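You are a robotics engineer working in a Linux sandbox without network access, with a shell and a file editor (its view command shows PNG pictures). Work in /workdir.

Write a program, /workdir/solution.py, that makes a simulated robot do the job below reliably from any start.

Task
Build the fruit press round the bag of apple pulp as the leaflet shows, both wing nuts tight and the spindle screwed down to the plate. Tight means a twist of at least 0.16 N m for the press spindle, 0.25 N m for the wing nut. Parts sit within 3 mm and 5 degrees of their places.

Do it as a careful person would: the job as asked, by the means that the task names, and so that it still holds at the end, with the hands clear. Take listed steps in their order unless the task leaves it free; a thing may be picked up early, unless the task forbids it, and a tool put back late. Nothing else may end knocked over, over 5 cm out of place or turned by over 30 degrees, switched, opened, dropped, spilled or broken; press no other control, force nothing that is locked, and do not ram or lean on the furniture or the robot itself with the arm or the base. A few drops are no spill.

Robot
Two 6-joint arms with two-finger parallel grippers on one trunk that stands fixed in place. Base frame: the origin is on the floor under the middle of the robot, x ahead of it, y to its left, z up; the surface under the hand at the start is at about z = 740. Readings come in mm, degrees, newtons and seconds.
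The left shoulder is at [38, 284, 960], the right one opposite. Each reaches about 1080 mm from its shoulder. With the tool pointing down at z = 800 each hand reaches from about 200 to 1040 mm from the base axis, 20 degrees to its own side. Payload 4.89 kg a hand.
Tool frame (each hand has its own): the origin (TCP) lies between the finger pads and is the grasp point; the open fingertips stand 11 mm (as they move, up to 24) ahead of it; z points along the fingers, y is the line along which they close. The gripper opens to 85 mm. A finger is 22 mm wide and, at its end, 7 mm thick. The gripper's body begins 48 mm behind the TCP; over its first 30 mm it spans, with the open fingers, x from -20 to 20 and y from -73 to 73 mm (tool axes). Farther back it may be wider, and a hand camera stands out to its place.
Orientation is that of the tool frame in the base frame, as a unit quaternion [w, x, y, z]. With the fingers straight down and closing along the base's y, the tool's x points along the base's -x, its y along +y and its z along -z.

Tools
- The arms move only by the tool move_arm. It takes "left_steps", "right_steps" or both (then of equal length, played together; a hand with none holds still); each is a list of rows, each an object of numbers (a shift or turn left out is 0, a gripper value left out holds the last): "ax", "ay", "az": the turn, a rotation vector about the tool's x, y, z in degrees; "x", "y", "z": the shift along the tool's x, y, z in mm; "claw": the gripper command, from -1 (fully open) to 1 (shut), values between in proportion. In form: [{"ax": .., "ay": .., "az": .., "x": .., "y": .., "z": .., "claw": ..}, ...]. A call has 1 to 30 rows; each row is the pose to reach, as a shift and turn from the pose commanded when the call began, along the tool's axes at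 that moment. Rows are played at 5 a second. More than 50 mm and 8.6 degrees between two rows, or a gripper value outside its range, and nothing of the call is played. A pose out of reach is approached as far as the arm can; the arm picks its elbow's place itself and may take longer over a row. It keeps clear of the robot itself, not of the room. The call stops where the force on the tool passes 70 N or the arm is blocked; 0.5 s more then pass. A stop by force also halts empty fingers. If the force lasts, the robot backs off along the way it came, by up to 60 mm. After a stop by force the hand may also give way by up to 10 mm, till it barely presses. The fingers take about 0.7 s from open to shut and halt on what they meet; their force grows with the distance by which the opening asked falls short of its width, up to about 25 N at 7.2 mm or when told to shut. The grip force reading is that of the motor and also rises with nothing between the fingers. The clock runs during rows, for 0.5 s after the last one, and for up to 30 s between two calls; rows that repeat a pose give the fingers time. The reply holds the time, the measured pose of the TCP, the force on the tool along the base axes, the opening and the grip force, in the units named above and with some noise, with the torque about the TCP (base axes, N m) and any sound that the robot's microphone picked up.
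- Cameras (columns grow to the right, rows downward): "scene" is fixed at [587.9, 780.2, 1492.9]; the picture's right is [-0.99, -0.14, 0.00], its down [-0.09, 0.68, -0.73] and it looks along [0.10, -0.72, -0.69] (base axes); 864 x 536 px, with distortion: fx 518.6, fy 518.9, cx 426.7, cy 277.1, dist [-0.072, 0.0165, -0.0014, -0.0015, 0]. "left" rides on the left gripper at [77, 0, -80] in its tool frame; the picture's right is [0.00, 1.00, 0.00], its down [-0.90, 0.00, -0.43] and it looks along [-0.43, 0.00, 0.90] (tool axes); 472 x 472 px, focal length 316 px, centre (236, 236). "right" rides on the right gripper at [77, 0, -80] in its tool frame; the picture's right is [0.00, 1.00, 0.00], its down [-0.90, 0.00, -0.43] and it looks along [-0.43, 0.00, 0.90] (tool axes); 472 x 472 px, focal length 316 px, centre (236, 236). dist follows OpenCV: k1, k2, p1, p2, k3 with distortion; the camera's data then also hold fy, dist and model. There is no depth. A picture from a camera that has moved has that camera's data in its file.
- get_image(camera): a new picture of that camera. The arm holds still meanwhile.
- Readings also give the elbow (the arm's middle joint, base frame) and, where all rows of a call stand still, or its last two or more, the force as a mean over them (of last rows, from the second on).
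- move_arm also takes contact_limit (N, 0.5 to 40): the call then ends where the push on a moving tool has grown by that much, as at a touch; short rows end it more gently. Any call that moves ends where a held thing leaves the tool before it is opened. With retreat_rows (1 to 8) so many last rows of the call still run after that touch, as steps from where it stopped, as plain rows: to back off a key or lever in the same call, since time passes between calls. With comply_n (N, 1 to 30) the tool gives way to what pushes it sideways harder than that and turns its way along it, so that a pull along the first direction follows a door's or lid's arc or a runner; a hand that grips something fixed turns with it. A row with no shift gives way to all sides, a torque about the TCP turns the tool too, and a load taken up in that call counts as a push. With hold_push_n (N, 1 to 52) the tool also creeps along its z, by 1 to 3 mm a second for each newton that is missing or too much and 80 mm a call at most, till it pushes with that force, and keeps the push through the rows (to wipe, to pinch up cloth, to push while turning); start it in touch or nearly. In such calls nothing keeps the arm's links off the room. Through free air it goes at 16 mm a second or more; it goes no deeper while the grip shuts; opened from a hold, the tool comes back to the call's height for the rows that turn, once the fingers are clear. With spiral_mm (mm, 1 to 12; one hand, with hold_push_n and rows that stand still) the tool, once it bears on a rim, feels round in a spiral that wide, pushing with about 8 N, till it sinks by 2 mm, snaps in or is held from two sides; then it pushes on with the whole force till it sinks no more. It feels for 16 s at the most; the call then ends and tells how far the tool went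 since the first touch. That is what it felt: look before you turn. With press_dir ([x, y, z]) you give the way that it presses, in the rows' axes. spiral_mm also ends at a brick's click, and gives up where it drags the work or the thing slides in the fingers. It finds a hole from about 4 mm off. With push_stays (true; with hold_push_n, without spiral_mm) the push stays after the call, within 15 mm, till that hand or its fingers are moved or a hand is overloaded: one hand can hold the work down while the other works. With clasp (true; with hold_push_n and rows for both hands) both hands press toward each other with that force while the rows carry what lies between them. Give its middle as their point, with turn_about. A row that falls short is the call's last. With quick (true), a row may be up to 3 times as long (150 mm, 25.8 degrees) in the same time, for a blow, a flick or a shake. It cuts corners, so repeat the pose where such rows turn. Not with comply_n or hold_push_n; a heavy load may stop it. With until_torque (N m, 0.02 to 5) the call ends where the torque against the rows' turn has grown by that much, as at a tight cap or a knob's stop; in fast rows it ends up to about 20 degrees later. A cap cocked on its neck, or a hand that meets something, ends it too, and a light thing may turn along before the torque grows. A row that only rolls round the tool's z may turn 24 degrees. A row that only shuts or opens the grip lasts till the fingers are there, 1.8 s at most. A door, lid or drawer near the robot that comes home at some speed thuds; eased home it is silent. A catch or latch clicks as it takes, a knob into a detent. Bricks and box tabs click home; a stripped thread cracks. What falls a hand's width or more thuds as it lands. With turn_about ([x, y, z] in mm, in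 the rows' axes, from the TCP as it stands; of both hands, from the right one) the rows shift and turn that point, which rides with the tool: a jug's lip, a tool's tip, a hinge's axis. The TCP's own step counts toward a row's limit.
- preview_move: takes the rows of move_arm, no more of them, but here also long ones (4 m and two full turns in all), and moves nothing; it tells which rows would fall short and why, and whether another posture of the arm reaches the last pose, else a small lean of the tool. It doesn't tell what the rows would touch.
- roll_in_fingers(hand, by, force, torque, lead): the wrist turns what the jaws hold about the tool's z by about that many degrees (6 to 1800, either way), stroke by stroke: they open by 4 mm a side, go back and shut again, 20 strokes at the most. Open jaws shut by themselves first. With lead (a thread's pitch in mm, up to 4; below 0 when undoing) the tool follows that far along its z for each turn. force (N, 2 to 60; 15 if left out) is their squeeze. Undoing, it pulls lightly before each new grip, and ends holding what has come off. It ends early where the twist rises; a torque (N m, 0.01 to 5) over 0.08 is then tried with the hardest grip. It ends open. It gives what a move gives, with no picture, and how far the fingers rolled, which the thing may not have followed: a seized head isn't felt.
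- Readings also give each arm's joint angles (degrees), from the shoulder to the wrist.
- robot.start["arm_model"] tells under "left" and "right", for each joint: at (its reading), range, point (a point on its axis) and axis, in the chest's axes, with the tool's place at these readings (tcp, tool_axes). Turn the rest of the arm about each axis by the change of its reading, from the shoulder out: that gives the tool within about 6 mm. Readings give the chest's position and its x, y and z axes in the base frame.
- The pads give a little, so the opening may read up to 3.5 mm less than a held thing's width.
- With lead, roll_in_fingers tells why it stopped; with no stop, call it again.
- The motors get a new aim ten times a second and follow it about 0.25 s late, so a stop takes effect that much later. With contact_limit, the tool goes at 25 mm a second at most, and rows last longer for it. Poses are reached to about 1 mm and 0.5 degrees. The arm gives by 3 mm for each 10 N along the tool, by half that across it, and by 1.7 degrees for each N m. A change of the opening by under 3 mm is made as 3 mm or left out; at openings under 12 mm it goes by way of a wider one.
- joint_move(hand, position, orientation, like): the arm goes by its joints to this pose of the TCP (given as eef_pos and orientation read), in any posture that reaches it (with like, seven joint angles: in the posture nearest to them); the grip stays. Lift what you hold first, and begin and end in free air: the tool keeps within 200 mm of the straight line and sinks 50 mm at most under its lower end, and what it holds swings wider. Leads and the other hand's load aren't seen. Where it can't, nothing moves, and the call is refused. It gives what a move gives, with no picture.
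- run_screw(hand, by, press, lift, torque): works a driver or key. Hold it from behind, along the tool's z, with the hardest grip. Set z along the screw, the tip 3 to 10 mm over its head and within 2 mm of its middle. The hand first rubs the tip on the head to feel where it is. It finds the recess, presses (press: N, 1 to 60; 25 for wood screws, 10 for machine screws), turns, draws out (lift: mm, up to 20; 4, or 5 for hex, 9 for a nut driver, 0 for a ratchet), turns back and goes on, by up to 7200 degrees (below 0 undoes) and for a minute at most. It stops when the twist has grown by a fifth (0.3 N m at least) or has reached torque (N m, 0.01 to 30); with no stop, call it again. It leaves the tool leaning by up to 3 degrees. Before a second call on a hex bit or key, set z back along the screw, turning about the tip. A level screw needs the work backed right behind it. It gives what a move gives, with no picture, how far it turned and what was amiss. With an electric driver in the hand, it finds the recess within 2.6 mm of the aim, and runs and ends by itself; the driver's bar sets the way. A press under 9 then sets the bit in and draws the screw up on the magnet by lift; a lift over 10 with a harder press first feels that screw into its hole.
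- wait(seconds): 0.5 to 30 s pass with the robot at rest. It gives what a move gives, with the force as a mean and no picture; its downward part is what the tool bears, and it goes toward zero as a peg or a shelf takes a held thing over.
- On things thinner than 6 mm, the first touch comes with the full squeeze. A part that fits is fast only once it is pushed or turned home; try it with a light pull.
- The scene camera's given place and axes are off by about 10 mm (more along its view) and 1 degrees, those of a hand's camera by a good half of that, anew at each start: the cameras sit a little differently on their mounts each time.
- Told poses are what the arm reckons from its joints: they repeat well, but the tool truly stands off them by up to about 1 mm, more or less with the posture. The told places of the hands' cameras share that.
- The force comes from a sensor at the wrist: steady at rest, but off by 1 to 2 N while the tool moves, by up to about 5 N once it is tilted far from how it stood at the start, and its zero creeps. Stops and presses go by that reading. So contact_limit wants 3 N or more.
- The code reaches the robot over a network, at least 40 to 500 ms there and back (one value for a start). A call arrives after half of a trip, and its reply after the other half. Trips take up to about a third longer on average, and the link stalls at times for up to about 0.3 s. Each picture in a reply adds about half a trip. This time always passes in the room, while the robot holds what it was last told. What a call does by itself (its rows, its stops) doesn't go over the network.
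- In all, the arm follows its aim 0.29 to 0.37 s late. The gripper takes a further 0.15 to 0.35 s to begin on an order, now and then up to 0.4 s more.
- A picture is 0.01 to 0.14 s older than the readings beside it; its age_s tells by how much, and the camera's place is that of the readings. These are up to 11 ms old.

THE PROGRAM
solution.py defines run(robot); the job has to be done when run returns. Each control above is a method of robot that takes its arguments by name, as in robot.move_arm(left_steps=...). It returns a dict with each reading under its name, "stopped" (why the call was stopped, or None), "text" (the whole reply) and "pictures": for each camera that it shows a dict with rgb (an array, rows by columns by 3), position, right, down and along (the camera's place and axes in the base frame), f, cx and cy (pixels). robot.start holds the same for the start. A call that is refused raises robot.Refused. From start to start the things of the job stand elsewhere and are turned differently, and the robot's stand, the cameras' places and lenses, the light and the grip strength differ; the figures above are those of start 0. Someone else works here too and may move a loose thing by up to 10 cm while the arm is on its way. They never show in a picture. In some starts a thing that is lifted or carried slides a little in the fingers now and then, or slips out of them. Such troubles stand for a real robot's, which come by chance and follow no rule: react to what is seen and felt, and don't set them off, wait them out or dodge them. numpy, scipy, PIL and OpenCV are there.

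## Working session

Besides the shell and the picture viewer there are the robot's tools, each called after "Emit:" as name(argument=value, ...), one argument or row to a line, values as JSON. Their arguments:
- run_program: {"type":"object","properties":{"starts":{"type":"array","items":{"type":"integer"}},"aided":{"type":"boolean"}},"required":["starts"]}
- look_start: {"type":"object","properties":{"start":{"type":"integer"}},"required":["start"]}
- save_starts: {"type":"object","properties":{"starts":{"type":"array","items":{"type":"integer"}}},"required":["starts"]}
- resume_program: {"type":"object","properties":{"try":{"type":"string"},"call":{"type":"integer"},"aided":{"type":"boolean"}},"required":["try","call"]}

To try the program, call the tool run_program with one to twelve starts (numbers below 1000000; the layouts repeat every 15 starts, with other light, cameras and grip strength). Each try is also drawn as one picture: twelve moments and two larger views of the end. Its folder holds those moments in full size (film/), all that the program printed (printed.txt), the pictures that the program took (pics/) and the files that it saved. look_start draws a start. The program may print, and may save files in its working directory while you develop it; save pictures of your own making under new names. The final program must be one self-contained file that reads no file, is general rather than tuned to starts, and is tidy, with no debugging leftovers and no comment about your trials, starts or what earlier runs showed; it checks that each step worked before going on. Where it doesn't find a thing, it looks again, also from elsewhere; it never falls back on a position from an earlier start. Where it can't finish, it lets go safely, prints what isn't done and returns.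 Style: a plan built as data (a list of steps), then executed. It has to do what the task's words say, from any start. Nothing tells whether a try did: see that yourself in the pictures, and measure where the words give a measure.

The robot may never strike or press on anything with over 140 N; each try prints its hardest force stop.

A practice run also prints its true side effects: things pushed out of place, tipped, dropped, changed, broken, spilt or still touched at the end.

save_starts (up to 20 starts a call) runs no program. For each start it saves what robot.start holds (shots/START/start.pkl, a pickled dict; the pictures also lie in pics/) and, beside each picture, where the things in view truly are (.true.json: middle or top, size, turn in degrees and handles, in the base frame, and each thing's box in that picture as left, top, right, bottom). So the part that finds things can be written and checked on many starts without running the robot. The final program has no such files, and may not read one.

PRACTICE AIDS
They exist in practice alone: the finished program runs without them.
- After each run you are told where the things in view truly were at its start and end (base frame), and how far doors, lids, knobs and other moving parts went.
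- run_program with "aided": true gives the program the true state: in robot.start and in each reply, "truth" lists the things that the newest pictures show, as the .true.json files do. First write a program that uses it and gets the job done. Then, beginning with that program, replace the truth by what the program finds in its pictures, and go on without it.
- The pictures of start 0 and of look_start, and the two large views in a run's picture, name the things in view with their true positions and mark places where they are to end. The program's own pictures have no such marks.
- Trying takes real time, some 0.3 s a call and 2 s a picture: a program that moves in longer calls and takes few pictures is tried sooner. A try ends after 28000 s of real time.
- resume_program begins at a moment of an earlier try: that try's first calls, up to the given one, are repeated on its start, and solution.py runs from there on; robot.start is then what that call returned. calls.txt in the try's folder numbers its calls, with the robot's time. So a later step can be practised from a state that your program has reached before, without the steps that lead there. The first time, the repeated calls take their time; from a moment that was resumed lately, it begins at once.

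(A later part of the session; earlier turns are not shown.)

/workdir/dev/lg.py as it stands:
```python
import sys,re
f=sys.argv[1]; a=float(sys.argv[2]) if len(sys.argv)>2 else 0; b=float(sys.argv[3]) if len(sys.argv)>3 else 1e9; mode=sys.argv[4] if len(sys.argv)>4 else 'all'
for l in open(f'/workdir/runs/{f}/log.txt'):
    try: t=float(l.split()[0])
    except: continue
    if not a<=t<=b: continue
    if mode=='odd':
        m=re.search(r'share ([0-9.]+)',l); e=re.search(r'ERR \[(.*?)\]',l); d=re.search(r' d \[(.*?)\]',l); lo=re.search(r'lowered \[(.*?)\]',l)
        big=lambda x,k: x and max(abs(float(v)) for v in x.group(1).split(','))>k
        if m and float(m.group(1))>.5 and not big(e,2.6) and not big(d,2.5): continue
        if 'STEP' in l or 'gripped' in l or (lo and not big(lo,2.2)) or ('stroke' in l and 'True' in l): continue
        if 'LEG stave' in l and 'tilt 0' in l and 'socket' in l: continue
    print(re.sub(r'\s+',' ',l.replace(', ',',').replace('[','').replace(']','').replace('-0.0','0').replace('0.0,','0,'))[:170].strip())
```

Emit:
run_program(
  starts=[16,18,19,21,22,23,27,0,13,2,5,9],
  aided=true,
)

```text
start 16: the program ran to its end; ended at 2251 s after 1256 calls; force stops 0; side effects: none; picture: runs/024_start16/film.png
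truly, at the start (base frame, mm): press pan middle [849.0, 59.0, 834.0], turned -60.0 degrees; stave middle [820.0, 321.0, 786.0], turned -35.0 degrees; stave middle [831.0, 251.0, 745.0], turned -100.0 degrees; stave middle [640.0, 340.0, 786.0], turned 24.0 degrees; stave middle [776.0, 466.0, 786.0], turned 17.0 degrees; stave middle [680.0, 181.0, 786.0], turned -115.0 degrees; stave middle [948.0, 280.0, 786.0], turned 140.0 degrees; stave middle [714.0, 495.0, 786.0], turned -151.0 degrees; stave middle [833.0, 370.0, 786.0], turned 35.0 degrees; muslin pulp bag middle [781.0, -185.0, 778.0], turned -9.0 degrees; steel hoop middle [977.0, 418.0, 748.0], turned -39.0 degrees; pressing plate middle [958.0, -160.0, 762.0], turned -80.0 degrees; cross beam middle [648.0, -142.0, 751.0], turned 77.0 degrees; wing nut middle [732.0, -391.0, 750.0], turned 5.0 degrees; wing nut middle [914.0, -293.0, 750.0], turned 81.0 degrees; press spindle middle [985.0, -351.0, 794.0], turned -79.0 degrees
truly, at the end (base frame, mm): press pan middle [768.0, 59.0, 834.0], turned -59.0 degrees; stave middle [820.0, 34.0, 836.0], turned -126.0 degrees; stave middle [786.0, 13.0, 836.0], turned 9.0 degrees; stave middle [830.0, 73.0, 836.0], turned -81.0 degrees; stave middle [746.0, 22.0, 836.0], turned -37.0 degrees; stave middle [725.0, 57.0, 836.0], turned -81.0 degrees; stave middle [734.0, 96.0, 836.0], turned -126.0 degrees; stave middle [808.0, 108.0, 836.0], turned -36.0 degrees; muslin pulp bag middle [778.0, 64.0, 823.0], turned 124.0 degrees; steel hoop middle [778.0, 65.0, 877.0], turned 11.0 degrees; pressing plate middle [778.0, 65.0, 878.0], turned -50.0 degrees; cross beam middle [777.0, 66.0, 916.0], turned -59.0 degrees; wing nut middle [829.0, -20.0, 931.0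], turned 116.0 degrees; wing nut middle [725.0, 150.0, 931.0], turned 51.0 degrees; press spindle middle [979.0, -215.0, 748.0], turned 151.0 degrees
Trouble at 'put wing nut 2 on its post': no nut is to be had
Trouble at 'put the spindle in the beam': the spindle is not where it should be
Trouble at 'put the spindle in the beam': the spindle does not go into its seat
Trouble at 'put the spindle in the beam': the spindle does not go into its seat
Trouble at 'put the spindle in the beam': no spindle is to be had
Not done from: put the spindle in the beam

start 18: the program ran to its end; ended at 1798 s after 961 calls; force stops 0; side effects: none; picture: runs/024_start18/film.png
truly, at the start (base frame, mm): press pan middle [776.0, 102.0, 834.0], turned -64.0 degrees; stave middle [811.0, 328.0, 786.0], turned -58.0 degrees; stave middle [639.0, 372.0, 786.0], turned -24.0 degrees; stave middle [828.0, 516.0, 786.0], turned 4.0 degrees; stave middle [819.0, 390.0, 786.0], turned 118.0 degrees; stave middle [891.0, 298.0, 786.0], turned -19.0 degrees; stave middle [643.0, 449.0, 786.0], turned -170.0 degrees; stave middle [667.0, 532.0, 786.0], turned -79.0 degrees; stave middle [951.0, 121.0, 786.0], turned 90.0 degrees; muslin pulp bag middle [808.0, -137.0, 778.0], turned -12.0 degrees; steel hoop middle [944.0, 454.0, 748.0], turned -16.0 degrees; pressing plate middle [1018.0, -172.0, 762.0], turned 10.0 degrees; cross beam middle [819.0, -382.0, 751.0], turned -96.0 degrees; wing nut middle [752.0, -296.0, 750.0], turned -96.0 degrees; wing nut middle [645.0, -253.0, 750.0], turned 112.0 degrees; press spindle middle [1009.0, -288.0, 794.0], turned -105.0 degrees
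truly, at the end (base frame, mm): press pan middle [769.0, 110.0, 834.0], turned -64.0 degrees; stave middle [775.0, 167.0, 836.0], turned -177.0 degrees; stave middle [726.0, 111.0, 836.0], turned -87.0 degrees; stave middle [818.0, 79.0, 836.0], turned -132.0 degrees; stave middle [743.0, 75.0, 836.0], turned 138.0 degrees; stave middle [781.0, 61.0, 836.0], turned -177.0 degrees; muslin pulp bag middle [778.0, 114.0, 823.0], turned 117.0 degrees; steel hoop middle [779.0, 115.0, 877.0], turned -125.0 degrees; pressing plate middle [778.0, 115.0, 878.0], turned 36.0 degrees; cross beam middle [779.0, 115.0, 916.0], turned 116.0 degrees; wing nut middle [822.0, 24.0, 931.0], turned -112.0 degrees; wing nut middle [735.0, 204.0, 931.0], turned 50.0 degrees; press spindle middle [779.0, 115.0, 949.0], turned -153.0 degrees; stave rack middle [730.0, 380.0, 751.0], turned -90.0 degrees
Trouble at 'put the spindle in the beam': the spindle does not go into its seat
The press is built.

start 19: the program ran to its end; ended at 1433 s after 748 calls; force stops 0; side effects: none; picture: runs/024_start19/film.png
truly, at the start (base frame, mm): press pan middle [901.0, 65.0, 834.0], turned 92.0 degrees; stave middle [783.0, 533.0, 786.0], turned 151.0 degrees; stave middle [931.0, 249.0, 786.0], turned -97.0 degrees; stave middle [707.0, 449.0, 786.0], turned -141.0 degrees; stave middle [764.0, -49.0, 786.0], turned -2.0 degrees; stave middle [647.0, 451.0, 786.0], turned 70.0 degrees; stave middle [653.0, 244.0, 745.0], turned -59.0 degrees; stave middle [763.0, 322.0, 794.0], turned 89.0 degrees; stave middle [645.0, 148.0, 786.0], turned -127.0 degrees; muslin pulp bag middle [822.0, -162.0, 778.0], turned 9.0 degrees; steel hoop middle [936.0, 464.0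, 748.0], turned 88.0 degrees; pressing plate middle [973.0, -224.0, 762.0], turned 25.0 degrees; cross beam middle [736.0, -400.0, 751.0], turned -73.0 degrees; wing nut middle [768.0, 83.0, 750.0], turned 76.0 degrees; wing nut middle [686.0, -14.0, 750.0], turned -107.0 degrees; press spindle middle [869.0, -374.0, 794.0], turned -80.0 degrees
truly, at the end (base frame, mm): press pan middle [813.0, 109.0, 834.0], turned 92.0 degrees; stave middle [825.0, 60.0, 836.0], turned -155.0 degrees; stave middle [781.0, 157.0, 836.0], turned 24.0 degrees; stave middle [852.0, 90.0, 836.0], turned 70.0 degrees; stave middle [821.0, 158.0, 836.0], turned -21.0 degrees; stave middle [784.0, 59.0, 836.0], turned -21.0 degrees; stave middle [753.0, 127.0, 836.0], turned -111.0 degrees; muslin pulp bag middle [803.0, 109.0, 823.0], turned -87.0 degrees; steel hoop middle [803.0, 109.0, 877.0], turned 89.0 degrees; pressing plate middle [804.0, 110.0, 878.0], turned 55.0 degrees; cross beam middle [802.0, 109.0, 916.0], turned 92.0 degrees; wing nut middle [806.0, 8.0, 931.0], turned -106.0 degrees; press spindle middle [869.0, -374.0, 794.0], turned -80.0 degrees
Trouble at 'bring the pan within reach': the nut is not where it should be
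Trouble at 'put wing nut 2 on its post': no nut is to be had
Trouble at 'put wing nut 2 on its post': no nut is to be had
Trouble at 'put wing nut 2 on its post': no nut is to be had
Trouble at 'put wing nut 2 on its post': no nut is to be had
Not done from: put wing nut 2 on its post

start 21: the program ran to its end; ended at 2249 s after 1237 calls; force stops 0; side effects: none; picture: runs/024_start21/film.png
truly, at the start (base frame, mm): press pan middle [700.0, -23.0, 834.0], turned -77.0 degrees; stave middle [657.0, 476.0, 786.0], turned 173.0 degrees; stave middle [632.0, 214.0, 786.0], turned -98.0 degrees; stave middle [867.0, 22.0, 786.0], turned -114.0 degrees; stave middle [831.0, 198.0, 786.0], turned 49.0 degrees; stave middle [647.0, 335.0, 786.0], turned -102.0 degrees; stave middle [849.0, 396.0, 786.0], turned -78.0 degrees; stave middle [1014.0, 196.0, 786.0], turned 100.0 degrees; stave middle [892.0, 132.0, 786.0], turned -164.0 degrees; muslin pulp bag middle [780.0, -265.0, 778.0], turned -1.0 degrees; steel hoop middle [1010.0, 314.0, 748.0], turned 116.0 degrees; pressing plate middle [976.0, 34.0, 762.0], turned 18.0 degrees; cross beam middle [657.0, -340.0, 751.0], turned -87.0 degrees; wing nut middle [1057.0, -370.0, 750.0], turned -6.0 degrees; wing nut middle [782.0, -376.0, 750.0], turned 10.0 degrees; press spindle middle [901.0, -304.0, 794.0], turned -94.0 degrees
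truly, at the end (base frame, mm): press pan middle [700.0, -22.0, 834.0], turned -77.0 degrees; steel hoop middle [710.0, -20.0, 877.0], turned -81.0 degrees; press spindle middle [858.0, -465.0, 748.0], turned -11.0 degrees
Trouble at 'put the spindle in the beam': the spindle does not go into its seat
Trouble at 'put the spindle in the beam': no spindle is to be had
Trouble at 'put the spindle in the beam': no spindle is to be had
Trouble at 'put the spindle in the beam': no spindle is to be had
Not done from: put the spindle in the beam

start 22: the program ran to its end; ended at 1533 s after 847 calls; force stops 0; side effects: none; picture: runs/024_start22/film.png
truly, at the start (base frame, mm): press pan middle [910.0, 67.0, 834.0], turned 106.0 degrees; stave middle [646.0, 264.0, 786.0], turned -140.0 degrees; stave middle [689.0, 80.0, 786.0], turned -77.0 degrees; stave middle [817.0, 250.0, 786.0], turned -65.0 degrees; stave middle [738.0, 54.0, 786.0], turned -110.0 degrees; stave middle [640.0, 186.0, 786.0], turned 131.0 degrees; stave middle [845.0, 434.0, 786.0], turned -64.0 degrees; stave middle [728.0, 164.0, 786.0], turned -93.0 degrees; stave middle [801.0, 345.0, 786.0], turned 150.0 degrees; muslin pulp bag middle [827.0, -189.0, 778.0], turned 9.0 degrees; steel hoop middle [964.0, 319.0, 748.0], turned -2.0 degrees; pressing plate middle [1026.0, -265.0, 762.0], turned 150.0 degrees; cross beam middle [679.0, -328.0, 751.0], turned -94.0 degrees; wing nut middle [748.0, -67.0, 750.0], turned -115.0 degrees; wing nut middle [952.0, -145.0, 750.0], turned -46.0 degrees; press spindle middle [869.0, -341.0, 794.0], turned -74.0 degrees
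truly, at the end (base frame, mm): press pan middle [820.0, 117.0, 834.0], turned 97.0 degrees; stave middle [783.0, 161.0, 836.0], turned -150.0 degrees; stave middle [855.0, 142.0, 836.0], turned -60.0 degrees; stave middle [759.0, 129.0, 836.0], turned -105.0 degrees; stave middle [763.0, 89.0, 836.0], turned -60.0 degrees; stave middle [860.0, 101.0, 836.0], turned -105.0 degrees; stave middle [823.0, 166.0, 836.0], turned 165.0 degrees; muslin pulp bag middle [810.0, 116.0, 823.0], turned -82.0 degrees; steel hoop middle [809.0, 114.0, 877.0], turned -130.0 degrees; pressing plate middle [809.0, 113.0, 878.0], turned 173.0 degrees; cross beam middle [809.0, 114.0, 916.0], turned 97.0 degrees; wing nut middle [822.0, 16.0, 931.0], turned -113.0 degrees; wing nut middle [796.0, 214.0, 931.0], turned -106.0 degrees; press spindle middle [809.0, 114.0, 949.0], turned 79.0 degrees
Trouble at 'put wing nut 1 on its post': the fingers did not get their hold
The press is built.

start 23: the program ran to its end; ended at 2781 s after 1340 calls; force stops 0; side effects: none; picture: runs/024_start23/film.png
truly, at the start (base frame, mm): press pan middle [839.0, -27.0, 834.0], turned 91.0 degrees; stave middle [922.0, 190.0, 786.0], turned 108.0 degrees; stave middle [737.0, 431.0, 786.0], turned -173.0 degrees; stave middle [709.0, 93.0, 786.0], turned 92.0 degrees; stave middle [645.0, 197.0, 786.0], turned -107.0 degrees; stave middle [683.0, 11.0, 786.0], turned -68.0 degrees; stave middle [858.0, 156.0, 786.0], turned 129.0 degrees; stave middle [693.0, 405.0, 786.0], turned 93.0 degrees; stave middle [811.0, -223.0, 786.0], turned -55.0 degrees; muslin pulp bag middle [787.0, -318.0, 778.0], turned 3.0 degrees; steel hoop middle [942.0, 294.0, 748.0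], turned 83.0 degrees; pressing plate middle [942.0, -226.0, 762.0], turned -51.0 degrees; cross beam middle [660.0, -379.0, 751.0], turned -81.0 degrees; wing nut middle [770.0, -477.0, 750.0], turned -106.0 degrees; wing nut middle [1043.0, -425.0, 750.0], turned 171.0 degrees; press spindle middle [912.0, -427.0, 794.0], turned -104.0 degrees
truly, at the end (base frame, mm): press pan middle [759.0, -6.0, 834.0], turned 95.0 degrees; stave middle [773.0, -54.0, 836.0], turned 27.0 degrees; stave middle [796.0, 17.0, 836.0], turned 118.0 degrees; stave middle [765.0, 44.0, 836.0], turned -18.0 degrees; stave middle [799.0, -23.0, 836.0], turned -108.0 degrees; steel hoop middle [749.0, -6.0, 877.0], turned -61.0 degrees; pressing plate middle [749.0, -6.0, 878.0], turned -32.0 degrees; cross beam middle [749.0, -6.0, 916.0], turned -85.0 degrees; wing nut middle [757.0, -107.0, 931.0], turned -72.0 degrees; wing nut middle [740.0, 93.0, 931.0], turned 122.0 degrees; press spindle middle [828.0, -430.0, 748.0], turned -15.0 degrees
Trouble at 'bring the pan within reach': the press is not where it was
Trouble at 'put the spindle in the beam': the spindle does not go into its seat
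Trouble at 'put the spindle in the beam': the spindle does not go into its seat
Trouble at 'put the spindle in the beam': no spindle is to be had
Trouble at 'put the spindle in the beam': no spindle is to be had
Not done from: put the spindle in the beam

start 27: the program ran to its end; ended at 2808 s after 1358 calls; force stops 0; side effects: none; picture: runs/024_start27/film.png
truly, at the start (base frame, mm): press pan middle [907.0, 105.0, 834.0], turned -3.0 degrees; stave middle [660.0, 221.0, 786.0], turned 43.0 degrees; stave middle [724.0, 626.0, 786.0], turned 19.0 degrees; stave middle [671.0, 117.0, 786.0], turned -70.0 degrees; stave middle [926.0, 275.0, 786.0], turned 125.0 degrees; stave middle [637.0, 361.0, 786.0], turned 123.0 degrees; stave middle [800.0, 274.0, 786.0], turned -168.0 degrees; stave middle [750.0, 217.0, 786.0], turned 40.0 degrees; stave middle [682.0, 280.0, 786.0], turned -120.0 degrees; muslin pulp bag middle [840.0, -79.0, 778.0], turned 0.0 degrees; steel hoop middle [973.0, 533.0, 748.0], turned -22.0 degrees; pressing plate middle [764.0, -235.0, 762.0], turned 108.0 degrees; cross beam middle [645.0, -232.0, 751.0], turned 96.0 degrees; wing nut middle [1030.0, -166.0, 750.0], turned -153.0 degrees; wing nut middle [739.0, -91.0, 750.0], turned -107.0 degrees; press spindle middle [901.0, -211.0, 794.0], turned -64.0 degrees
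truly, at the end (base frame, mm): press pan middle [816.0, 112.0, 834.0], turned 38.0 degrees; stave middle [759.0, 106.0, 836.0], turned -74.0 degrees; stave middle [861.0, 135.0, 836.0], turned -74.0 degrees; stave middle [795.0, 172.0, 836.0], turned -164.0 degrees; stave middle [784.0, 74.0, 836.0], turned -29.0 degrees; stave middle [763.0, 146.0, 836.0], turned -119.0 degrees; stave middle [835.0, 167.0, 836.0], turned -29.0 degrees; stave middle [824.0, 69.0, 836.0], turned -164.0 degrees; muslin pulp bag middle [809.0, 119.0, 823.0], turned -141.0 degrees; steel hoop middle [810.0, 120.0, 877.0], turned 177.0 degrees; pressing plate middle [809.0, 120.0, 878.0], turned -3.0 degrees; cross beam middle [810.0, 120.0, 916.0], turned 38.0 degrees; wing nut middle [888.0, 183.0, 931.0], turned 83.0 degrees; wing nut middle [731.0, 59.0, 931.0], turned -111.0 degrees; press spindle middle [939.0, -180.0, 748.0], turned 32.0 degrees; stave rack middle [730.0, 430.0, 751.0], turned -90.0 degrees
Trouble at 'put the hoop on the staves': the hoop has left the fingers
Trouble at 'put wing nut 2 on its post': the fingers did not get their hold
Trouble at 'put the spindle in the beam': the spindle does not go into its seat
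Trouble at 'put the spindle in the beam': no spindle is to be had
Trouble at 'put the spindle in the beam': no spindle is to be had
Trouble at 'put the spindle in the beam': no spindle is to be had
Not done from: put the spindle in the beam

start 0: the program ran to its end; ended at 1474 s after 744 calls; force stops 0; side effects: none; picture: runs/024_start0/film.png
truly, at the start (base frame, mm): press pan middle [783.0, 2.0, 834.0], turned -178.0 degrees; stave middle [831.0, 481.0, 786.0], turned 10.0 degrees; stave middle [647.0, 142.0, 786.0], turned -74.0 degrees; stave middle [641.0, 382.0, 786.0], turned 175.0 degrees; stave middle [751.0, 185.0, 786.0], turned -105.0 degrees; stave middle [635.0, 237.0, 786.0], turned 90.0 degrees; stave middle [709.0, 173.0, 786.0], turned 84.0 degrees; stave middle [694.0, 128.0, 786.0], turned 7.0 degrees; stave middle [915.0, 207.0, 786.0], turned 39.0 degrees; muslin pulp bag middle [807.0, -190.0, 778.0], turned 6.0 degrees; steel hoop middle [879.0, 360.0, 748.0], turned -180.0 degrees; pressing plate middle [1007.0, -170.0, 762.0], turned -87.0 degrees; cross beam middle [673.0, -303.0, 751.0], turned 106.0 degrees; wing nut middle [920.0, -219.0, 750.0], turned -73.0 degrees; wing nut middle [942.0, -5.0, 750.0], turned 121.0 degrees; press spindle middle [921.0, -323.0, 794.0], turned -105.0 degrees
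truly, at the end (base frame, mm): press pan middle [720.0, -6.0, 834.0], turned -177.0 degrees; stave middle [671.0, 1.0, 836.0], turned -110.0 degrees; stave middle [703.0, -66.0, 836.0], turned 160.0 degrees; stave middle [698.0, 31.0, 836.0], turned -155.0 degrees; stave middle [769.0, 6.0, 836.0], turned -65.0 degrees; stave middle [744.0, -65.0, 836.0], turned 25.0 degrees; stave middle [738.0, 33.0, 836.0], turned -20.0 degrees; muslin pulp bag middle [720.0, -16.0, 823.0], turned 2.0 degrees; steel hoop middle [721.0, -17.0, 877.0], turned 63.0 degrees; pressing plate middle [721.0, -17.0, 878.0], turned -69.0 degrees; cross beam middle [721.0, -16.0, 916.0], turned 3.0 degrees; wing nut middle [821.0, -12.0, 931.0], turned -123.0 degrees; wing nut middle [621.0, -22.0, 931.0], turned -105.0 degrees; press spindle middle [721.0, -16.0, 949.0], turned -65.0 degrees
The press is built.

start 13: the program ran to its end; ended at 2166 s after 1129 calls; force stops 0; side effects: none; picture: runs/024_start13/film.png
truly, at the start (base frame, mm): press pan middle [815.0, -24.0, 834.0], turned -89.0 degrees; stave middle [830.0, 140.0, 786.0], turned -117.0 degrees; stave middle [919.0, 125.0, 786.0], turned -102.0 degrees; stave middle [682.0, -4.0, 786.0], turned -5.0 degrees; stave middle [645.0, -70.0, 786.0], turned -135.0 degrees; stave middle [620.0, 228.0, 786.0], turned 70.0 degrees; stave middle [633.0, 391.0, 786.0], turned 124.0 degrees; stave middle [629.0, 17.0, 786.0], turned 59.0 degrees; stave middle [671.0, 78.0, 786.0], turned 7.0 degrees; muslin pulp bag middle [777.0, -249.0, 778.0], turned 6.0 degrees; steel hoop middle [884.0, 279.0, 748.0], turned 180.0 degrees; pressing plate middle [918.0, -262.0, 762.0], turned 5.0 degrees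; cross beam middle [666.0, -379.0, 751.0], turned -91.0 degrees; wing nut middle [799.0, -363.0, 750.0], turned -33.0 degrees; wing nut middle [759.0, -435.0, 750.0], turned 161.0 degrees; press spindle middle [892.0, -387.0, 794.0], turned -81.0 degrees
truly, at the end (base frame, mm): press pan middle [760.0, 45.0, 834.0], turned -88.0 degrees; stave middle [722.0, 23.0, 836.0], turned 114.0 degrees; stave middle [752.0, -5.0, 836.0], turned 159.0 degrees; stave middle [819.0, 67.0, 836.0], turned -65.0 degrees; stave middle [820.0, 27.0, 836.0], turned -111.0 degrees; stave middle [789.0, 95.0, 836.0], turned -21.0 degrees; stave middle [721.0, 63.0, 836.0], turned 69.0 degrees; stave middle [793.0, -3.0, 836.0], turned 25.0 degrees; stave middle [748.0, 93.0, 836.0], turned 25.0 degrees; muslin pulp bag middle [771.0, 45.0, 823.0], turned 91.0 degrees; steel hoop middle [770.0, 45.0, 877.0], turned 63.0 degrees; pressing plate middle [770.0, 46.0, 878.0], turned 26.0 degrees; cross beam middle [770.0, 45.0, 916.0], turned -88.0 degrees; wing nut middle [767.0, 145.0, 931.0], turned -103.0 degrees; wing nut middle [751.0, -457.0, 748.0], turned 161.0 degrees; press spindle middle [892.0, -387.0, 794.0], turned -81.0 degrees
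Trouble at 'put the beam on the posts': the beam has left the fingers
Trouble at 'put wing nut 2 on its post': the nut has left the fingers
Trouble at 'put wing nut 2 on its post': no nut is to be had
Trouble at 'put wing nut 2 on its post': no nut is to be had
Trouble at 'put wing nut 2 on its post': no nut is to be had
Not done from: put wing nut 2 on its post

start 2: the program ran to its end; ended at 1484 s after 764 calls; force stops 0; side effects: none; picture: runs/024_start2/film.png
truly, at the start (base frame, mm): press pan middle [866.0, 133.0, 834.0], turned -27.0 degrees; stave middle [810.0, 460.0, 750.0], turned -114.0 degrees; stave middle [636.0, 37.0, 786.0], turned -46.0 degrees; stave middle [903.0, 309.0, 786.0], turned -101.0 degrees; stave middle [970.0, 307.0, 786.0], turned 146.0 degrees; stave middle [883.0, 457.0, 745.0], turned -116.0 degrees; stave middle [793.0, 355.0, 786.0], turned 49.0 degrees; stave middle [851.0, 392.0, 786.0], turned -138.0 degrees; stave middle [667.0, 125.0, 786.0], turned 165.0 degrees; muslin pulp bag middle [815.0, -96.0, 778.0], turned -2.0 degrees; steel hoop middle [993.0, 510.0, 748.0], turned 171.0 degrees; pressing plate middle [944.0, -83.0, 762.0], turned -89.0 degrees; cross beam middle [763.0, -336.0, 751.0], turned -145.0 degrees; wing nut middle [648.0, -143.0, 750.0], turned -123.0 degrees; wing nut middle [681.0, -65.0, 750.0], turned 28.0 degrees; press spindle middle [1048.0, -154.0, 794.0], turned -91.0 degrees
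truly, at the end (base frame, mm): press pan middle [777.0, 158.0, 834.0], turned -26.0 degrees; stave middle [778.0, 115.0, 836.0], turned -4.0 degrees; stave middle [742.0, 133.0, 836.0], turned -49.0 degrees; stave middle [816.0, 128.0, 836.0], turned -139.0 degrees; stave middle [729.0, 171.0, 836.0], turned 86.0 degrees; muslin pulp bag middle [782.0, 168.0, 823.0], turned 153.0 degrees; steel hoop middle [782.0, 167.0, 877.0], turned 38.0 degrees; pressing plate middle [783.0, 168.0, 878.0], turned -54.0 degrees; cross beam middle [782.0, 168.0, 916.0], turned -27.0 degrees; wing nut middle [871.0, 123.0, 931.0], turned -105.0 degrees; wing nut middle [692.0, 212.0, 931.0], turned 78.0 degrees; press spindle middle [782.0, 168.0, 949.0], turned 28.0 degrees; stave rack middle [708.0, 432.0, 751.0], turned -87.0 degrees
The press is built.

start 5: the program ran to its end; ended at 1594 s after 894 calls; force stops 0; side effects: none; picture: runs/024_start5/film.png
truly, at the start (base frame, mm): press pan middle [815.0, 38.0, 834.0], turned -87.0 degrees; stave middle [647.0, 485.0, 786.0], turned 0.0 degrees; stave middle [906.0, 353.0, 786.0], turned 69.0 degrees; stave middle [843.0, 238.0, 786.0], turned -174.0 degrees; stave middle [800.0, 339.0, 786.0], turned 67.0 degrees; stave middle [861.0, 366.0, 786.0], turned -105.0 degrees; stave middle [849.0, 303.0, 786.0], turned -36.0 degrees; stave middle [992.0, 37.0, 786.0], turned 81.0 degrees; stave middle [647.0, 298.0, 786.0], turned -111.0 degrees; muslin pulp bag middle [819.0, -182.0, 778.0], turned 0.0 degrees; steel hoop middle [947.0, 253.0, 748.0], turned 92.0 degrees; pressing plate middle [961.0, -178.0, 762.0], turned 97.0 degrees; cross beam middle [678.0, -299.0, 751.0], turned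 -88.0 degrees; wing nut middle [808.0, -294.0, 750.0], turned -121.0 degrees; wing nut middle [667.0, 25.0, 750.0], turned 67.0 degrees; press spindle middle [992.0, -284.0, 794.0], turned -91.0 degrees
truly, at the end (base frame, mm): press pan middle [773.0, 60.0, 834.0], turned -86.0 degrees; stave middle [766.0, 10.0, 836.0], turned -19.0 degrees; stave middle [736.0, 37.0, 836.0], turned -64.0 degrees; stave middle [834.0, 43.0, 836.0], turned -109.0 degrees; stave middle [831.0, 84.0, 836.0], turned 116.0 degrees; stave middle [807.0, 13.0, 836.0], turned 26.0 degrees; steel hoop middle [784.0, 60.0, 877.0], turned -39.0 degrees; pressing plate middle [784.0, 61.0, 878.0], turned 116.0 degrees; cross beam middle [783.0, 59.0, 916.0], turned -86.0 degrees; wing nut middle [790.0, -40.0, 931.0], turned -65.0 degrees; wing nut middle [777.0, 160.0, 931.0], turned 84.0 degrees; press spindle middle [783.0, 59.0, 949.0], turned 43.0 degrees
Trouble at 'put stave 7 in its socket': the stave has left the fingers
Trouble at 'tighten the spindle in the beam': the spindle is not where it should be
The press is built.

start 9: the program ran to its end; ended at 1691 s after 881 calls; force stops 0; side effects: none; picture: runs/024_start9/film.png
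truly, at the start (base frame, mm): press pan middle [877.0, 238.0, 834.0], turned -178.0 degrees; stave middle [874.0, 681.0, 786.0], turned -34.0 degrees; stave middle [818.0, 585.0, 786.0], turned -111.0 degrees; stave middle [764.0, 270.0, 745.0], turned -115.0 degrees; stave middle [826.0, 670.0, 786.0], turned -165.0 degrees; stave middle [752.0, 714.0, 786.0], turned 49.0 degrees; stave middle [671.0, 330.0, 745.0], turned -31.0 degrees; stave middle [654.0, 733.0, 786.0], turned 91.0 degrees; stave middle [691.0, 728.0, 786.0], turned -58.0 degrees; muslin pulp bag middle [768.0, 25.0, 778.0], turned 19.0 degrees; steel hoop middle [926.0, 439.0, 748.0], turned -172.0 degrees; pressing plate middle [916.0, 20.0, 762.0], turned -90.0 degrees; cross beam middle [751.0, -250.0, 751.0], turned -42.0 degrees; wing nut middle [644.0, -35.0, 750.0], turned 23.0 degrees; wing nut middle [881.0, -193.0, 750.0], turned -91.0 degrees; press spindle middle [951.0, -103.0, 794.0], turned -74.0 degrees
truly, at the end (base frame, mm): press pan middle [809.0, 262.0, 834.0], turned -176.0 degrees; stave middle [793.0, 201.0, 836.0], turned 162.0 degrees; stave middle [762.0, 228.0, 836.0], turned 117.0 degrees; stave middle [833.0, 204.0, 836.0], turned -153.0 degrees; stave middle [857.0, 276.0, 836.0], turned -63.0 degrees; stave middle [760.0, 267.0, 836.0], turned -108.0 degrees; stave middle [786.0, 298.0, 836.0], turned 27.0 degrees; stave middle [826.0, 302.0, 836.0], turned 162.0 degrees; muslin pulp bag middle [809.0, 251.0, 823.0], turned 5.0 degrees; steel hoop middle [809.0, 250.0, 877.0], turned 57.0 degrees; pressing plate middle [810.0, 250.0, 878.0], turned -85.0 degrees; cross beam middle [810.0, 251.0, 916.0], turned 4.0 degrees; wing nut middle [909.0, 259.0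, 931.0], turned 94.0 degrees; wing nut middle [710.0, 244.0, 931.0], turned -115.0 degrees; press spindle middle [810.0, 251.0, 949.0], turned 9.0 degrees; stave rack middle [731.0, 483.0, 751.0], turned -95.0 degrees
Trouble at 'put wing nut 2 on its post': the nut is not where it should be
The press is built.
```

```bash
cd /workdir
t=$(grep "STEP put the spindle" runs/024_start21/log.txt | head -1 | awk '{print $1}'); python dev/lg.py 024_start21 $t $((t+100)) all | head -50;  grep -A14 "TROUBLE the spindle does not go" runs/024_start21/log.txt | cut -c1-170
```

```text
1172 #91 part nut share 0.61 d 0.3,0.2,1.5 a 0,0,19.6 ERR 0.4,-0.1,-1.4 y-11 tilt 0.0/0
1172 tight at -5.91
1172 STEP put the spindle in the beam call 633 cpu 58
1172 LEG spindle right tilt 0 w 20 901.2,-304.7,746.0 -> the spindle in the beam
1176 #92 part spindle share 0.62 d 0,-0.8,-0.4 a -0.1,0,-0.1 ERR 0.3,-1.6,0.1 y-0 tilt 0.1/0
1181 gripped 19.9 of 20 at -0.2,-0.1,-0.3 F 0.2,-0.5,1.4
1189 #93 hand spindle share 0.51 d 0.2,-0.2,0 a 0,0,-0.4 ERR 1.5,-0.7,-0.2 y0 tilt 0.3/1
1189 #93 press beam share 0.85 d -1.7,-0.3,0.2 a 0,0,0 ERR -0.1,0.1,-2.3 y-0 tilt 0.0/0
1192 #94 hand spindle share 0.57 d 2.2,0,-2.0 a 0,1.3,0.2 ERR 2.4,-4.0,2.1 y0 tilt 1.5/1
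1192 #94 press beam share 0.86 d 0,0.2,0.1 a 0,0,0.0 ERR -0.1,0.3,-2.2 y-0 tilt 0.0/0
1196 lowered -0.7,0.3,5.6 True F 0.2,-0.5,0.3
1197 lowered -0.6,-0.1,5.6 True F 0.4,-1.3,-0.3
1199 pull 1.27
1200 pull 1.27
1202 pull 0.58
1203 pull 0.51
1204 pull 0.63
1209 lowered 0.3,-0.1,5.6 True F 0.4,-0.6,1.3
1210 lowered 0.3,-0.1,5.6 True F 0.5,-0.3,1.9
1211 pull -0.56
1213 pull -0.21
1214 pull 09
1216 pull 0.64
1217 pull 0.66
1221 lowered -0.4,0.4,5.6 True F 0.9,-0.1,1.1
1223 lowered -0.6,0.4,5.6 True F 0.9,0,0.9
1224 pull 0.05
1226 pull 05
1227 pull 0.1
1228 pull 0.1
1230 pull 0.76
1234 lowered -0.3,0.1,5.6 True F 0.6,-0.5,1.0
1235 lowered 0.1,-0.6,5.9 True F -0.3,-0.7,0.9
1237 pull 0.23
1238 pull 0.46
1240 pull 0.55
1241 pull 0.01
1242 pull 0.17
1247 lowered 0.4,0.4,5.6 True F 0.1,-0.1,0.7
1248 lowered -0.2,0.6,5.6 True F -0.2,0.1,1.3
1249 pull 09
1251 pull -0.53
1252 pull -0.45
1254 pull 02
1255 pull 0.16
1259 lowered 0.9,-0.7,5.7 True F 0.1,-0.4,1.1
1260 lowered 0.8,-0.7,5.7 True F 0.3,-0.4,1.0
1262 pull 0.34
1263 pull 0.57
1265 pull 0.67
  1377 TROUBLE the spindle does not go into its seat | insert < carry_out < fit
  1384    #97 hand spindle share 0.69 d [-0.2, 0.1, 0.0] a [-0.0, 0.0, -0.1] ERR [-0.2, -6.1, 3.5] y1 tilt 0.2/2
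  1387    lowered [-0.3, -0.0, 37.3] True F [-0.5, -0.3, 1.2]
  1388    lowered [-0.3, -0.0, 37.3] True F [0.1, -0.4, 1.3]
  1406    TEXT the right tool went since the first touch: [-2.4, -0.5, -1.3]
  1406    felt [-2.9, -0.4, 36.0] F [0.2, -0.6, 6.8]
  1409    TEXT heard: thud
  1487 SURVEY missing ['spindle'] cpu 71.57 pan(707,-21,801)
  1574 SURVEY missing ['spindle'] cpu 86.59 pan(707,-21,801)
  1668 SURVEY missing ['spindle'] cpu 106.65 pan(707,-21,801)
  1668 STEP put the spindle in the beam call 938 cpu 107
  1668 TROUBLE no spindle is to be had | next_leg < fit
  1763 SURVEY missing ['spindle'] cpu 121.47 pan(707,-21,801)
  1853 SURVEY missing ['spindle'] cpu 138.13 pan(707,-21,801)
  1948 SURVEY missing ['spindle'] cpu 156.98 pan(707,-21,801)
```

```bash
cd /workdir; t=$(grep "STEP put the spindle" runs/024_start0/log.txt | head -1 | awk '{print $1}'); python dev/lg.py 024_start0 $t $((t+400)) all | head -60
```

```text
1198 #91 part nut share 0.60 d 0.1,0.2,0.3 a 0,0,8.2 ERR 0.2,0.5,-0.7 y-21 tilt 0.0/0
1198 tight at -7.1
1198 STEP put the spindle in the beam call 597 cpu 65
1198 LEG spindle right tilt 0 w 20 920.9,-323.0,746.0 -> the spindle in the beam
1208 #92 part spindle share 0.51 d -0.4,-1.5,-0.1 a 0,0.2,0.2 ERR -0.5,-1.5,0.4 y0 tilt 0.2/0
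1214 gripped 20.0 of 20 at 0.3,-0.9,0.5 F -0.2,0.1,-0.7
1221 #93 hand spindle share 0.35 d 0.1,0.1,0.0 a 0,0,0.1 ERR 0.5,-1.2,0.0 y-0 tilt 0.1/0
1221 #93 press beam share 0.78 d 0.3,0,-0.3 a 0,0,0.0 ERR 0.5,0.1,-0.8 y0 tilt 0.0/0
1225 #94 hand spindle share 0.51 d -0.8,0.2,0.8 a 0,1.6,-0.3 ERR 0.7,-1.0,-0.2 y-0 tilt 1.6/0
1225 #94 press beam share 0.77 d 0,0.3,-0.1 a 0,0,0.0 ERR 0.5,0.4,-0.9 y0 tilt 0.0/0
1230 lowered -0.5,-0.5,0.2 True F -0.5,0,-1.9
1232 pull 1.67
1233 pull 0.42
1235 pull 0.12
1236 pull 0.13
1238 pull 0.35
1242 lowered -1.5,-0.5,0.0 True F -6.8,-2.7,-0.3
1244 pull 1.75
1245 pull 1.25
1247 pull 0.03
1248 pull 0.22
1250 pull 0.28
1254 lowered 0.9,-0.4,0.3 True F 3.3,-2.2,0.0
1256 pull 3.04
1260 #95 part spindle share 0.55 d -0.3,0.4,-0.3 a 0,0,1.6 ERR 0.2,0.9,-1.7 y-0 tilt 0.0/0
1260 accept? -0.1,0.3 -0.3 0.0 0
1260 STEP tighten the spindle in the beam call 633 cpu 66
1263 #96 press beam share 0.81 d 0,0.1,0 a 0,0,0.0 ERR 0.5,0.5,-1.0 y0 tilt 0.0/0
1263 #97 part spindle share 0.60 d -0.6,0.3,-1.3 a 0,0,0.2 ERR -0.1,0.8,-2.7 y-0 tilt 0.0/0
1278 gripped 20.0 of 20 at 0.3,0.3,0.1 F 0.2,-1.1,0.4
1281 stroke 183 free True 721.6,-16.2,1022.2 F 0,0.2,1.0 M 0.05 w 20.0 roll 90.0
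1294 stroke 180 free True 721.4,-16.0,1019.8 F 0.2,-0.1,1.0 M 0.01 w 20.0 roll 90.0
1308 stroke 180 free True 721.4,-15.9,1016.9 F -0.2,0,0.5 M 0.04 w 20.0 roll 90.0
1321 stroke 180 free True 721.7,-16.2,1014.5 F -0.6,-3.4,0.9 M 0.04 w 20.0 roll 90.0
1334 stroke 180 free True 721.5,-16.2,1011.9 F 0,-0.6,0.7 M 0.0 w 20.0 roll 90.0
1348 stroke 180 free True 721.5,-16.4,1009.6 F -0.3,-0.7,1.6 M 0.03 w 20.0 roll 90.0
1360 stroke 180 free True 721.4,-15.9,1007.0 F -0.2,-0.3,1.2 M 0.03 w 20.0 roll 90.0
1372 stroke 180 free True 721.3,-16.3,1004.7 F -0.4,-1.0,1.0 M 0.02 w 20.0 roll 90.0
1392 stroke 180 free True 721.3,-16.1,1002.1 F -0.1,0.1,0.7 M 0.01 w 20.0 roll 90.0
1407 stroke 180 free False 721.4,-16.0,999.8 F -0.3,0.2,0.0 M -0.13 w 20.0 roll 67.64
1411 tighten 71.14 M 0.14 w 20.0 F -0.1,-0.2,1.1
1415 tighten 74.64 M 0.17 w 20.0 F -0.2,-0.8,1.0
1418 tighten 78.14 M 0.12 w 20.0 F -0.3,-0.3,1.2
1422 tighten 81.64 M 0.13 w 19.5 F 0.4,-0.2,0.7
1426 tighten 85.14 M 0.17 w 19.5 F -0.1,0.3,0.4
1430 tighten 88.64 M 0.21 w 20.0 F 0.5,0.2,0.8
1434 tighten 92.14 M 0.2 w 20.0 F 0.1,-0.4,1.1
1438 tighten 95.64 M 0.27 w 20.0 F 0.5,-0.5,1.0
1442 tighten 99.14 M 0.28 w 20.0 F 0,-0.4,1.0
1445 tighten 102.64 M 0.28 w 20.0 F 0.4,-0.3,0
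1450 tighten 106.14 M 0.78 w 20.5 F -0.8,-0.2,0.3
1460 #98 part spindle share 0.54 d -0.2,0.5,0.4 a 0,0,19.4 ERR 0.1,0.6,-1.6 y-0 tilt 0.0/0
1460 tight at -25.12
1460 STEP check the finished press call 740 cpu 68
1468 #99 press pan share 0.81 d -1.0,-1.1,0.4 a 0,0,-0.3 ERR 0,-0.3,-0.5 y-0 tilt 0.0/0
1468 #99 final hoop share 0.78 d 0.4,-0.3,1.0 a 0,0,0.0 ERR -0.1,0.1,0.4 tilt 0.0/0
1468 #99 final plate share 0.64 d 0,0.9,-0.7 a 0,0,0.0 ERR -0.5,1.3,-1.7 tilt 0.0/0
1468 #99 final beam share 0.80 d 0.9,1.4,-0.3 a 0,0,0.0 ERR 0.4,0.8,-0.8 y-0 tilt 0.0/0
1468 #99 final nut share 0.57 d -1.4,0.4,-0.3 a 0,0,-1.4 ERR -0.9,-0.2,0.0 y-12 tilt 0.0/0
1468 #99 final nut share 0.58 d 0.2,0.2,-0.2 a 0,0,5.5 ERR -0.3,0.5,-0.9 y-16 tilt 0.0/0
```

```bash
cd /workdir; for s in 2 5 9 22 18 16 23 27; do echo == $s; awk '/STEP put the spindle/{p=1} /STEP tighten the spindle|TROUBLE/{if(p)exit} p' runs/024_start$s/log.txt | grep -v "STEP\|gripped" | awk '/pull/{printf " p%.1f",$3; next} {printf "\n%s",$0}' | sed 's/  */ /g; s/, /,/g; s/[][]//g; s/-0\.0\b/0/g; s/\b0\.0\b/0/g' | cut -c1-150 | head -12; echo; done
```

```text
== 2

 1222 LEG spindle right tilt 60 w 12 1045.7,-153.9,746.0 -> the spindle in the beam
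 1233 #96 part spindle share 0.52 d 1.2,0.5,-0.4 a 0.1,0,0 ERR -1.0,0.6,0.1 y1 tilt 0.1/0
 1254 #97 hand spindle share 0.49 d 0.2,0,0.4 a -0.4,0,0.2 ERR -0.5,1.6,-0.9 y-0 tilt 0.1/0
 1254 #97 press beam share 0.76 d -0.3,2.6,0.1 a 0,0,0 ERR 0,1.5,-3.5 y-0 tilt 0/0
 1259 #98 hand spindle share 0.51 d 0,0.1,0 a -0.1,0,0 ERR -0.4,1.8,-0.9 y-0 tilt 0.1/0
 1259 #98 press beam share 0.65 d 0.1,0,0.1 a 0,0,0 ERR 0.1,1.5,-3.4 y-0 tilt 0/0
 1264 lowered -0.3,-0.7,3.1 True F -1.0,-2.2,0.3
 1265 lowered -0.3,-0.7,3.1 True F -1.8,-3.3,0.6 p0.7 p0.8 p2.6
 1274 #99 part spindle share 0.71 d -0.5,0.8,0.4 a 0,0,-4.7 ERR -0.4,2.3,-3.6 y0 tilt 0/0
 1274 accept? -0.6,1.2 0.4 0 0

== 5

 1214 LEG spindle right tilt 60 w 12 992.0,-283.4,746.0 -> the spindle in the beam
 1221 #120 part spindle share 0.51 d -0.3,-0.4,-0.2 a 0.1,0,0.2 ERR -0.3,0.2,0.3 y0 tilt 0.1/0
 1241 #121 hand spindle share 0.38 d -0.1,0,-0.2 a -1.3,0,0.7 ERR 0.5,-0.3,-0.2 y5 tilt 0.1/4
 1241 #121 press beam share 0.80 d -0.5,-0.8,0.1 a 0,0,0 ERR -0.3,0.9,0.2 y-0 tilt 0/0
 1244 #122 hand spindle share 0.52 d 0.6,0,2.1 a -2.6,-3.4,1.4 ERR -0.6,0.8,0.2 y2 tilt 3.5/4
 1244 #122 press beam share 0.82 d 0,0.1,0.1 a 0,0,0 ERR -0.2,1.0,0.3 y-0 tilt 0/0
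 1248 lowered 0,0.2,-1.3 True F -1.3,0.1,0.6 p1.4 p-0.3 p-0.3 p-0.3 p0
 1258 lowered -1.5,0.4,-1.0 True F -1.3,0.2,0.1 p1.6 p-0.1 p-0.1 p0 p-0.2
 1269 lowered 1.1,0.1,-0.6 True F -0.2,0.4,-2.7 p-0.7 p-0.1 p-0.2 p-0.2 p-0.3
 1279 lowered -0.7,-0.9,-0.7 True F -1.9,-2.3,-3.1 p1.6 p3.7
 1286 #123 part spindle share 0.58 d -0.4,-0.1,-0.2 a 0,0,0 ERR -0.7,0.9,-0.4 y9 tilt 0/0

== 9

 1320 LEG spindle right tilt 60 w 12 950.7,-102.4,746.0 -> the spindle in the beam
 1331 #121 part spindle share 0.49 d 0.3,-0.1,-0.9 a 0.2,0,0.6 ERR 0,0.6,-0.4 y0 tilt 0.2/0
 1355 #122 hand spindle share 0.59 d -0.2,-0.1,2.2 a -2.0,-2.8,1.0 ERR -0.1,0,-1.9 y0 tilt 2.5/1
 1355 #122 press beam share 0.64 d -1.5,0.6,-0.1 a 0,0,0 ERR -0.2,0.1,-2.3 y0 tilt 0/0
 1359 #123 hand spindle share 0.49 d -0.1,0,-0.3 a -0.4,0,0.2 ERR -0.2,-0.1,-1.8 y-1 tilt 0.3/1
 1359 #123 press beam share 0.74 d 0.3,0.1,0.3 a 0,0,0 ERR 0.1,0.2,-2.1 y0 tilt 0/0
 1364 lowered -0.2,-0.6,0 True F -1.5,-2.4,1.9 p1.2 p-0.9 p-0.5 p-0.6 p-0.2
 1375 lowered -1.6,-0.5,0.2 True F -5.9,-6.0,-0.9 p1.2 p0.4 p0.5 p-0.3 p-0.5
 1387 lowered 1.1,-0.6,0.7 True F 1.5,-3.4,1.0 p0.8 p0.8 p-0.2 p0.3 p0.2
 1398 lowered 0,-0.4,2.3 True F -2.4,-2.9,-0.1 p0.1 p0.5 p0.6 p0.9 p0.6
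 1410 lowered 0.6,0,1.6 True F -2.3,-2.2,1.8 p1.5 p0.2 p0.5 p0.1 p0.0

== 22

 1293 LEG spindle right tilt 24 w 20 869.5,-341.4,746.0 -> the spindle in the beam
 1302 #123 part spindle share 0.81 d 0,0.6,-0.7 a 0,0,-0.1 ERR 0.5,0.2,-0.2 y-0 tilt 0/0
 1320 #124 hand spindle share 0.52 d -0.1,-0.2,0 a -0.1,0,0.2 ERR 0.1,-0.7,0 y-1 tilt 0.3/1
 1320 #124 press beam share 0.92 d 0.4,0.1,0 a 0,0,0 ERR 0.7,-0.2,-0.4 y0 tilt 0/0
 1324 #125 hand spindle share 0.55 d 0,-0.1,0 a 0,0,-0.1 ERR -0.9,-0.8,-0.9 y-0 tilt 0.2/1
 1324 #125 press beam share 0.94 d -0.2,0.2,-0.2 a 0,0,0 ERR 0.5,0,-0.6 y0 tilt 0/0
 1328 lowered -0.2,0,-0.2 True F 1.0,1.1,-0.6 p1.0 p0.7 p0.5 p0.8 p0.7
 1338 lowered -1.6,-0.1,0 True F -3.5,-2.9,-3.5 p2.7
 1344 #126 part spindle share 0.71 d 0.1,0,0.1 a 0,0,1.9 ERR 0.5,0,-1.0 y0 tilt 0/0
 1344 accept? -0.3,-0.1 0.1 0 0

== 18

 1214 LEG spindle right tilt 60 w 12 1009.9,-287.1,746.0 -> the spindle in the beam
 1225 #92 part spindle share 0.53 d -0.7,0.1,-0.2 a 0.1,-0.1,0.3 ERR 0.2,1.0,0.3 y0 tilt 0.1/0
 1247 #93 hand spindle share 0.53 d -1.2,-0.1,0.3 a 1.8,2.6,-1.1 ERR 0,-0.2,-1.1 y3 tilt 2.8/2
 1247 #93 press beam share 0.63 d -0.3,-0.3,0.1 a 0,0,0 ERR 0.2,0.3,-0.4 y-0 tilt 0/0
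 1252 #94 hand spindle share 0.49 d 0,0,0 a 0.1,0,-0.1 ERR -0.2,-0.1,-0.8 y4 tilt 0.1/5
 1252 #94 press beam share 0.68 d -0.1,0.2,0.1 a 0,0,0 ERR 0.2,0.5,-0.3 y-0 tilt 0/0
 1256 lowered 0.5,1.1,-0.6 True F 0.7,-1.8,-1.9 p0.1 p0.2 p0 p0.1 p0.1
 1267 lowered 0.7,-0.1,-1.1 True F 0.7,-2.2,0.7 p-0.5 p-0.1 p0 p-0.2 p-0.2
 1279 lowered 0.4,0.2,-1.0 True F 0.9,-1.8,0.3 p0 p-0.1 p0.0 p-0.1 p-0.1
 1290 lowered 0.1,-0.2,-1.0 True F 0.9,-1.7,0.5 p-0.2 p-0.1 p0.2 p0.3 p0.4
 1301 lowered 0,-0.1,-1.7 True F 1.2,-1.9,0 p-0.3 p-0.2 p0 p0.2 p0.1

== 16

 1253 LEG spindle right tilt 60 w 12 983.5,-350.6,746.0 -> the spindle in the beam
 1262 #119 part spindle share 0.49 d 6.4,-2.0,-0.1 a 0,0,-0.5 ERR 4.9,-1.5,0.4 y-0 tilt 0.1/0
 1263 #120 part spindle share 0.39 d -0.7,0.4,0.1 a 0,0.1,-2.5 ERR 4.1,-1.1,0.5 y-3 tilt 0.1/0

== 23

 1490 LEG spindle right tilt 0 w 20 912.2,-426.0,746.0 -> the spindle in the beam
 1497 #120 part spindle share 0.59 d -0.1,-0.7,-0.5 a -0.1,0.1,-0.2 ERR 0.1,0.2,0 y-0 tilt 0.1/0
 1512 #121 hand spindle share 0.50 d 0.2,-0.1,0 a 0,0,-0.3 ERR 0.1,-0.1,0.3 y0 tilt 0.4/1
 1512 #121 press beam share 0.54 d -1.6,0.2,0.6 a 0,0,0 ERR -0.3,0.5,-0.9 y1 tilt 0/0
 1517 #122 hand spindle share 0.52 d -0.6,-0.1,0.9 a 0,0.8,0.1 ERR 0.5,0,-0.7 y0 tilt 0.6/1
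 1517 #122 press beam share 0.58 d 0.3,-0.1,0.6 a 0,0,0 ERR 0,0.4,-0.4 y1 tilt 0/0
 1522 lowered -0.2,0,-0.5 True F 0.1,0.4,-0.1 p1.1 p0.7 p0.3 p0.3 p0.4
 1535 lowered -1.0,-0.1,-0.5 True F -3.3,-1.3,-1.9 p1.6 p0.4 p0.5 p0.4 p0.2
 1550 lowered 1.5,-0.3,-0.6 True F 2.7,0.7,-1.0 p1.0 p0.2 p0.2 p0.1 p0.4
 1566 lowered -0.5,-1.1,-0.1 True F -4.0,-1.4,-2.0 p0.8 p0.1 p0 p0.2 p0.4
 1580 lowered 0.7,0.5,0.2 True F 3.0,4.6,-2.0 p1.3 p0 p0.1 p0.2 p0.5

== 27

 1597 LEG spindle right tilt 24 w 20 900.9,-209.8,746.0 -> the spindle in the beam
 1608 #146 part spindle share 0.90 d 0,0,-0.6 a 0,0,-0.1 ERR -0.1,1.1,-0.1 y0 tilt 0/0
 1628 #147 hand spindle share 0.64 d -1.7,0.2,-1.6 a -0.2,-5.7,0.5 ERR -1.1,-3.3,0.8 y-0 tilt 5.3/0
 1628 #147 press beam share 0.92 d -0.4,0.5,0.2 a 0,0,0 ERR 0.1,0.4,-0.6 y0 tilt 0/0
 1634 #148 hand spindle share 0.66 d 0.1,0,0 a 0,0,0.1 ERR -1.5,-3.4,-0.1 y-0 tilt 0.4/6
 1634 #148 press beam share 0.83 d -1.4,-1.2,0 a 0,0,0 ERR -1.3,-0.8,-0.6 y0 tilt 0/0
 1639 lowered -0.8,0.6,2.4 True F 0.7,2.3,0.4 p0.5 p0.3 p0 p-0.1 p1.0
 1652 lowered 0.4,-0.6,1.9 True F 1.6,2.2,0.6 p0.1 p-0.6 p0.1 p0.5 p0.1
 1665 lowered -0.2,0.3,2.1 True F 0.3,2.6,0.9 p-0.1 p-0.6 p-0.7 p0.2 p0.4
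 1679 lowered -0.1,-0.4,2.2 True F 1.1,1.5,0.7 p0.1 p0 p0 p0.5 p0.3
 1692 lowered 0,-0.1,2.1 True F 0.2,2.2,0.9 p0 p0.0 p-0.1 p0.6 p0.5
```

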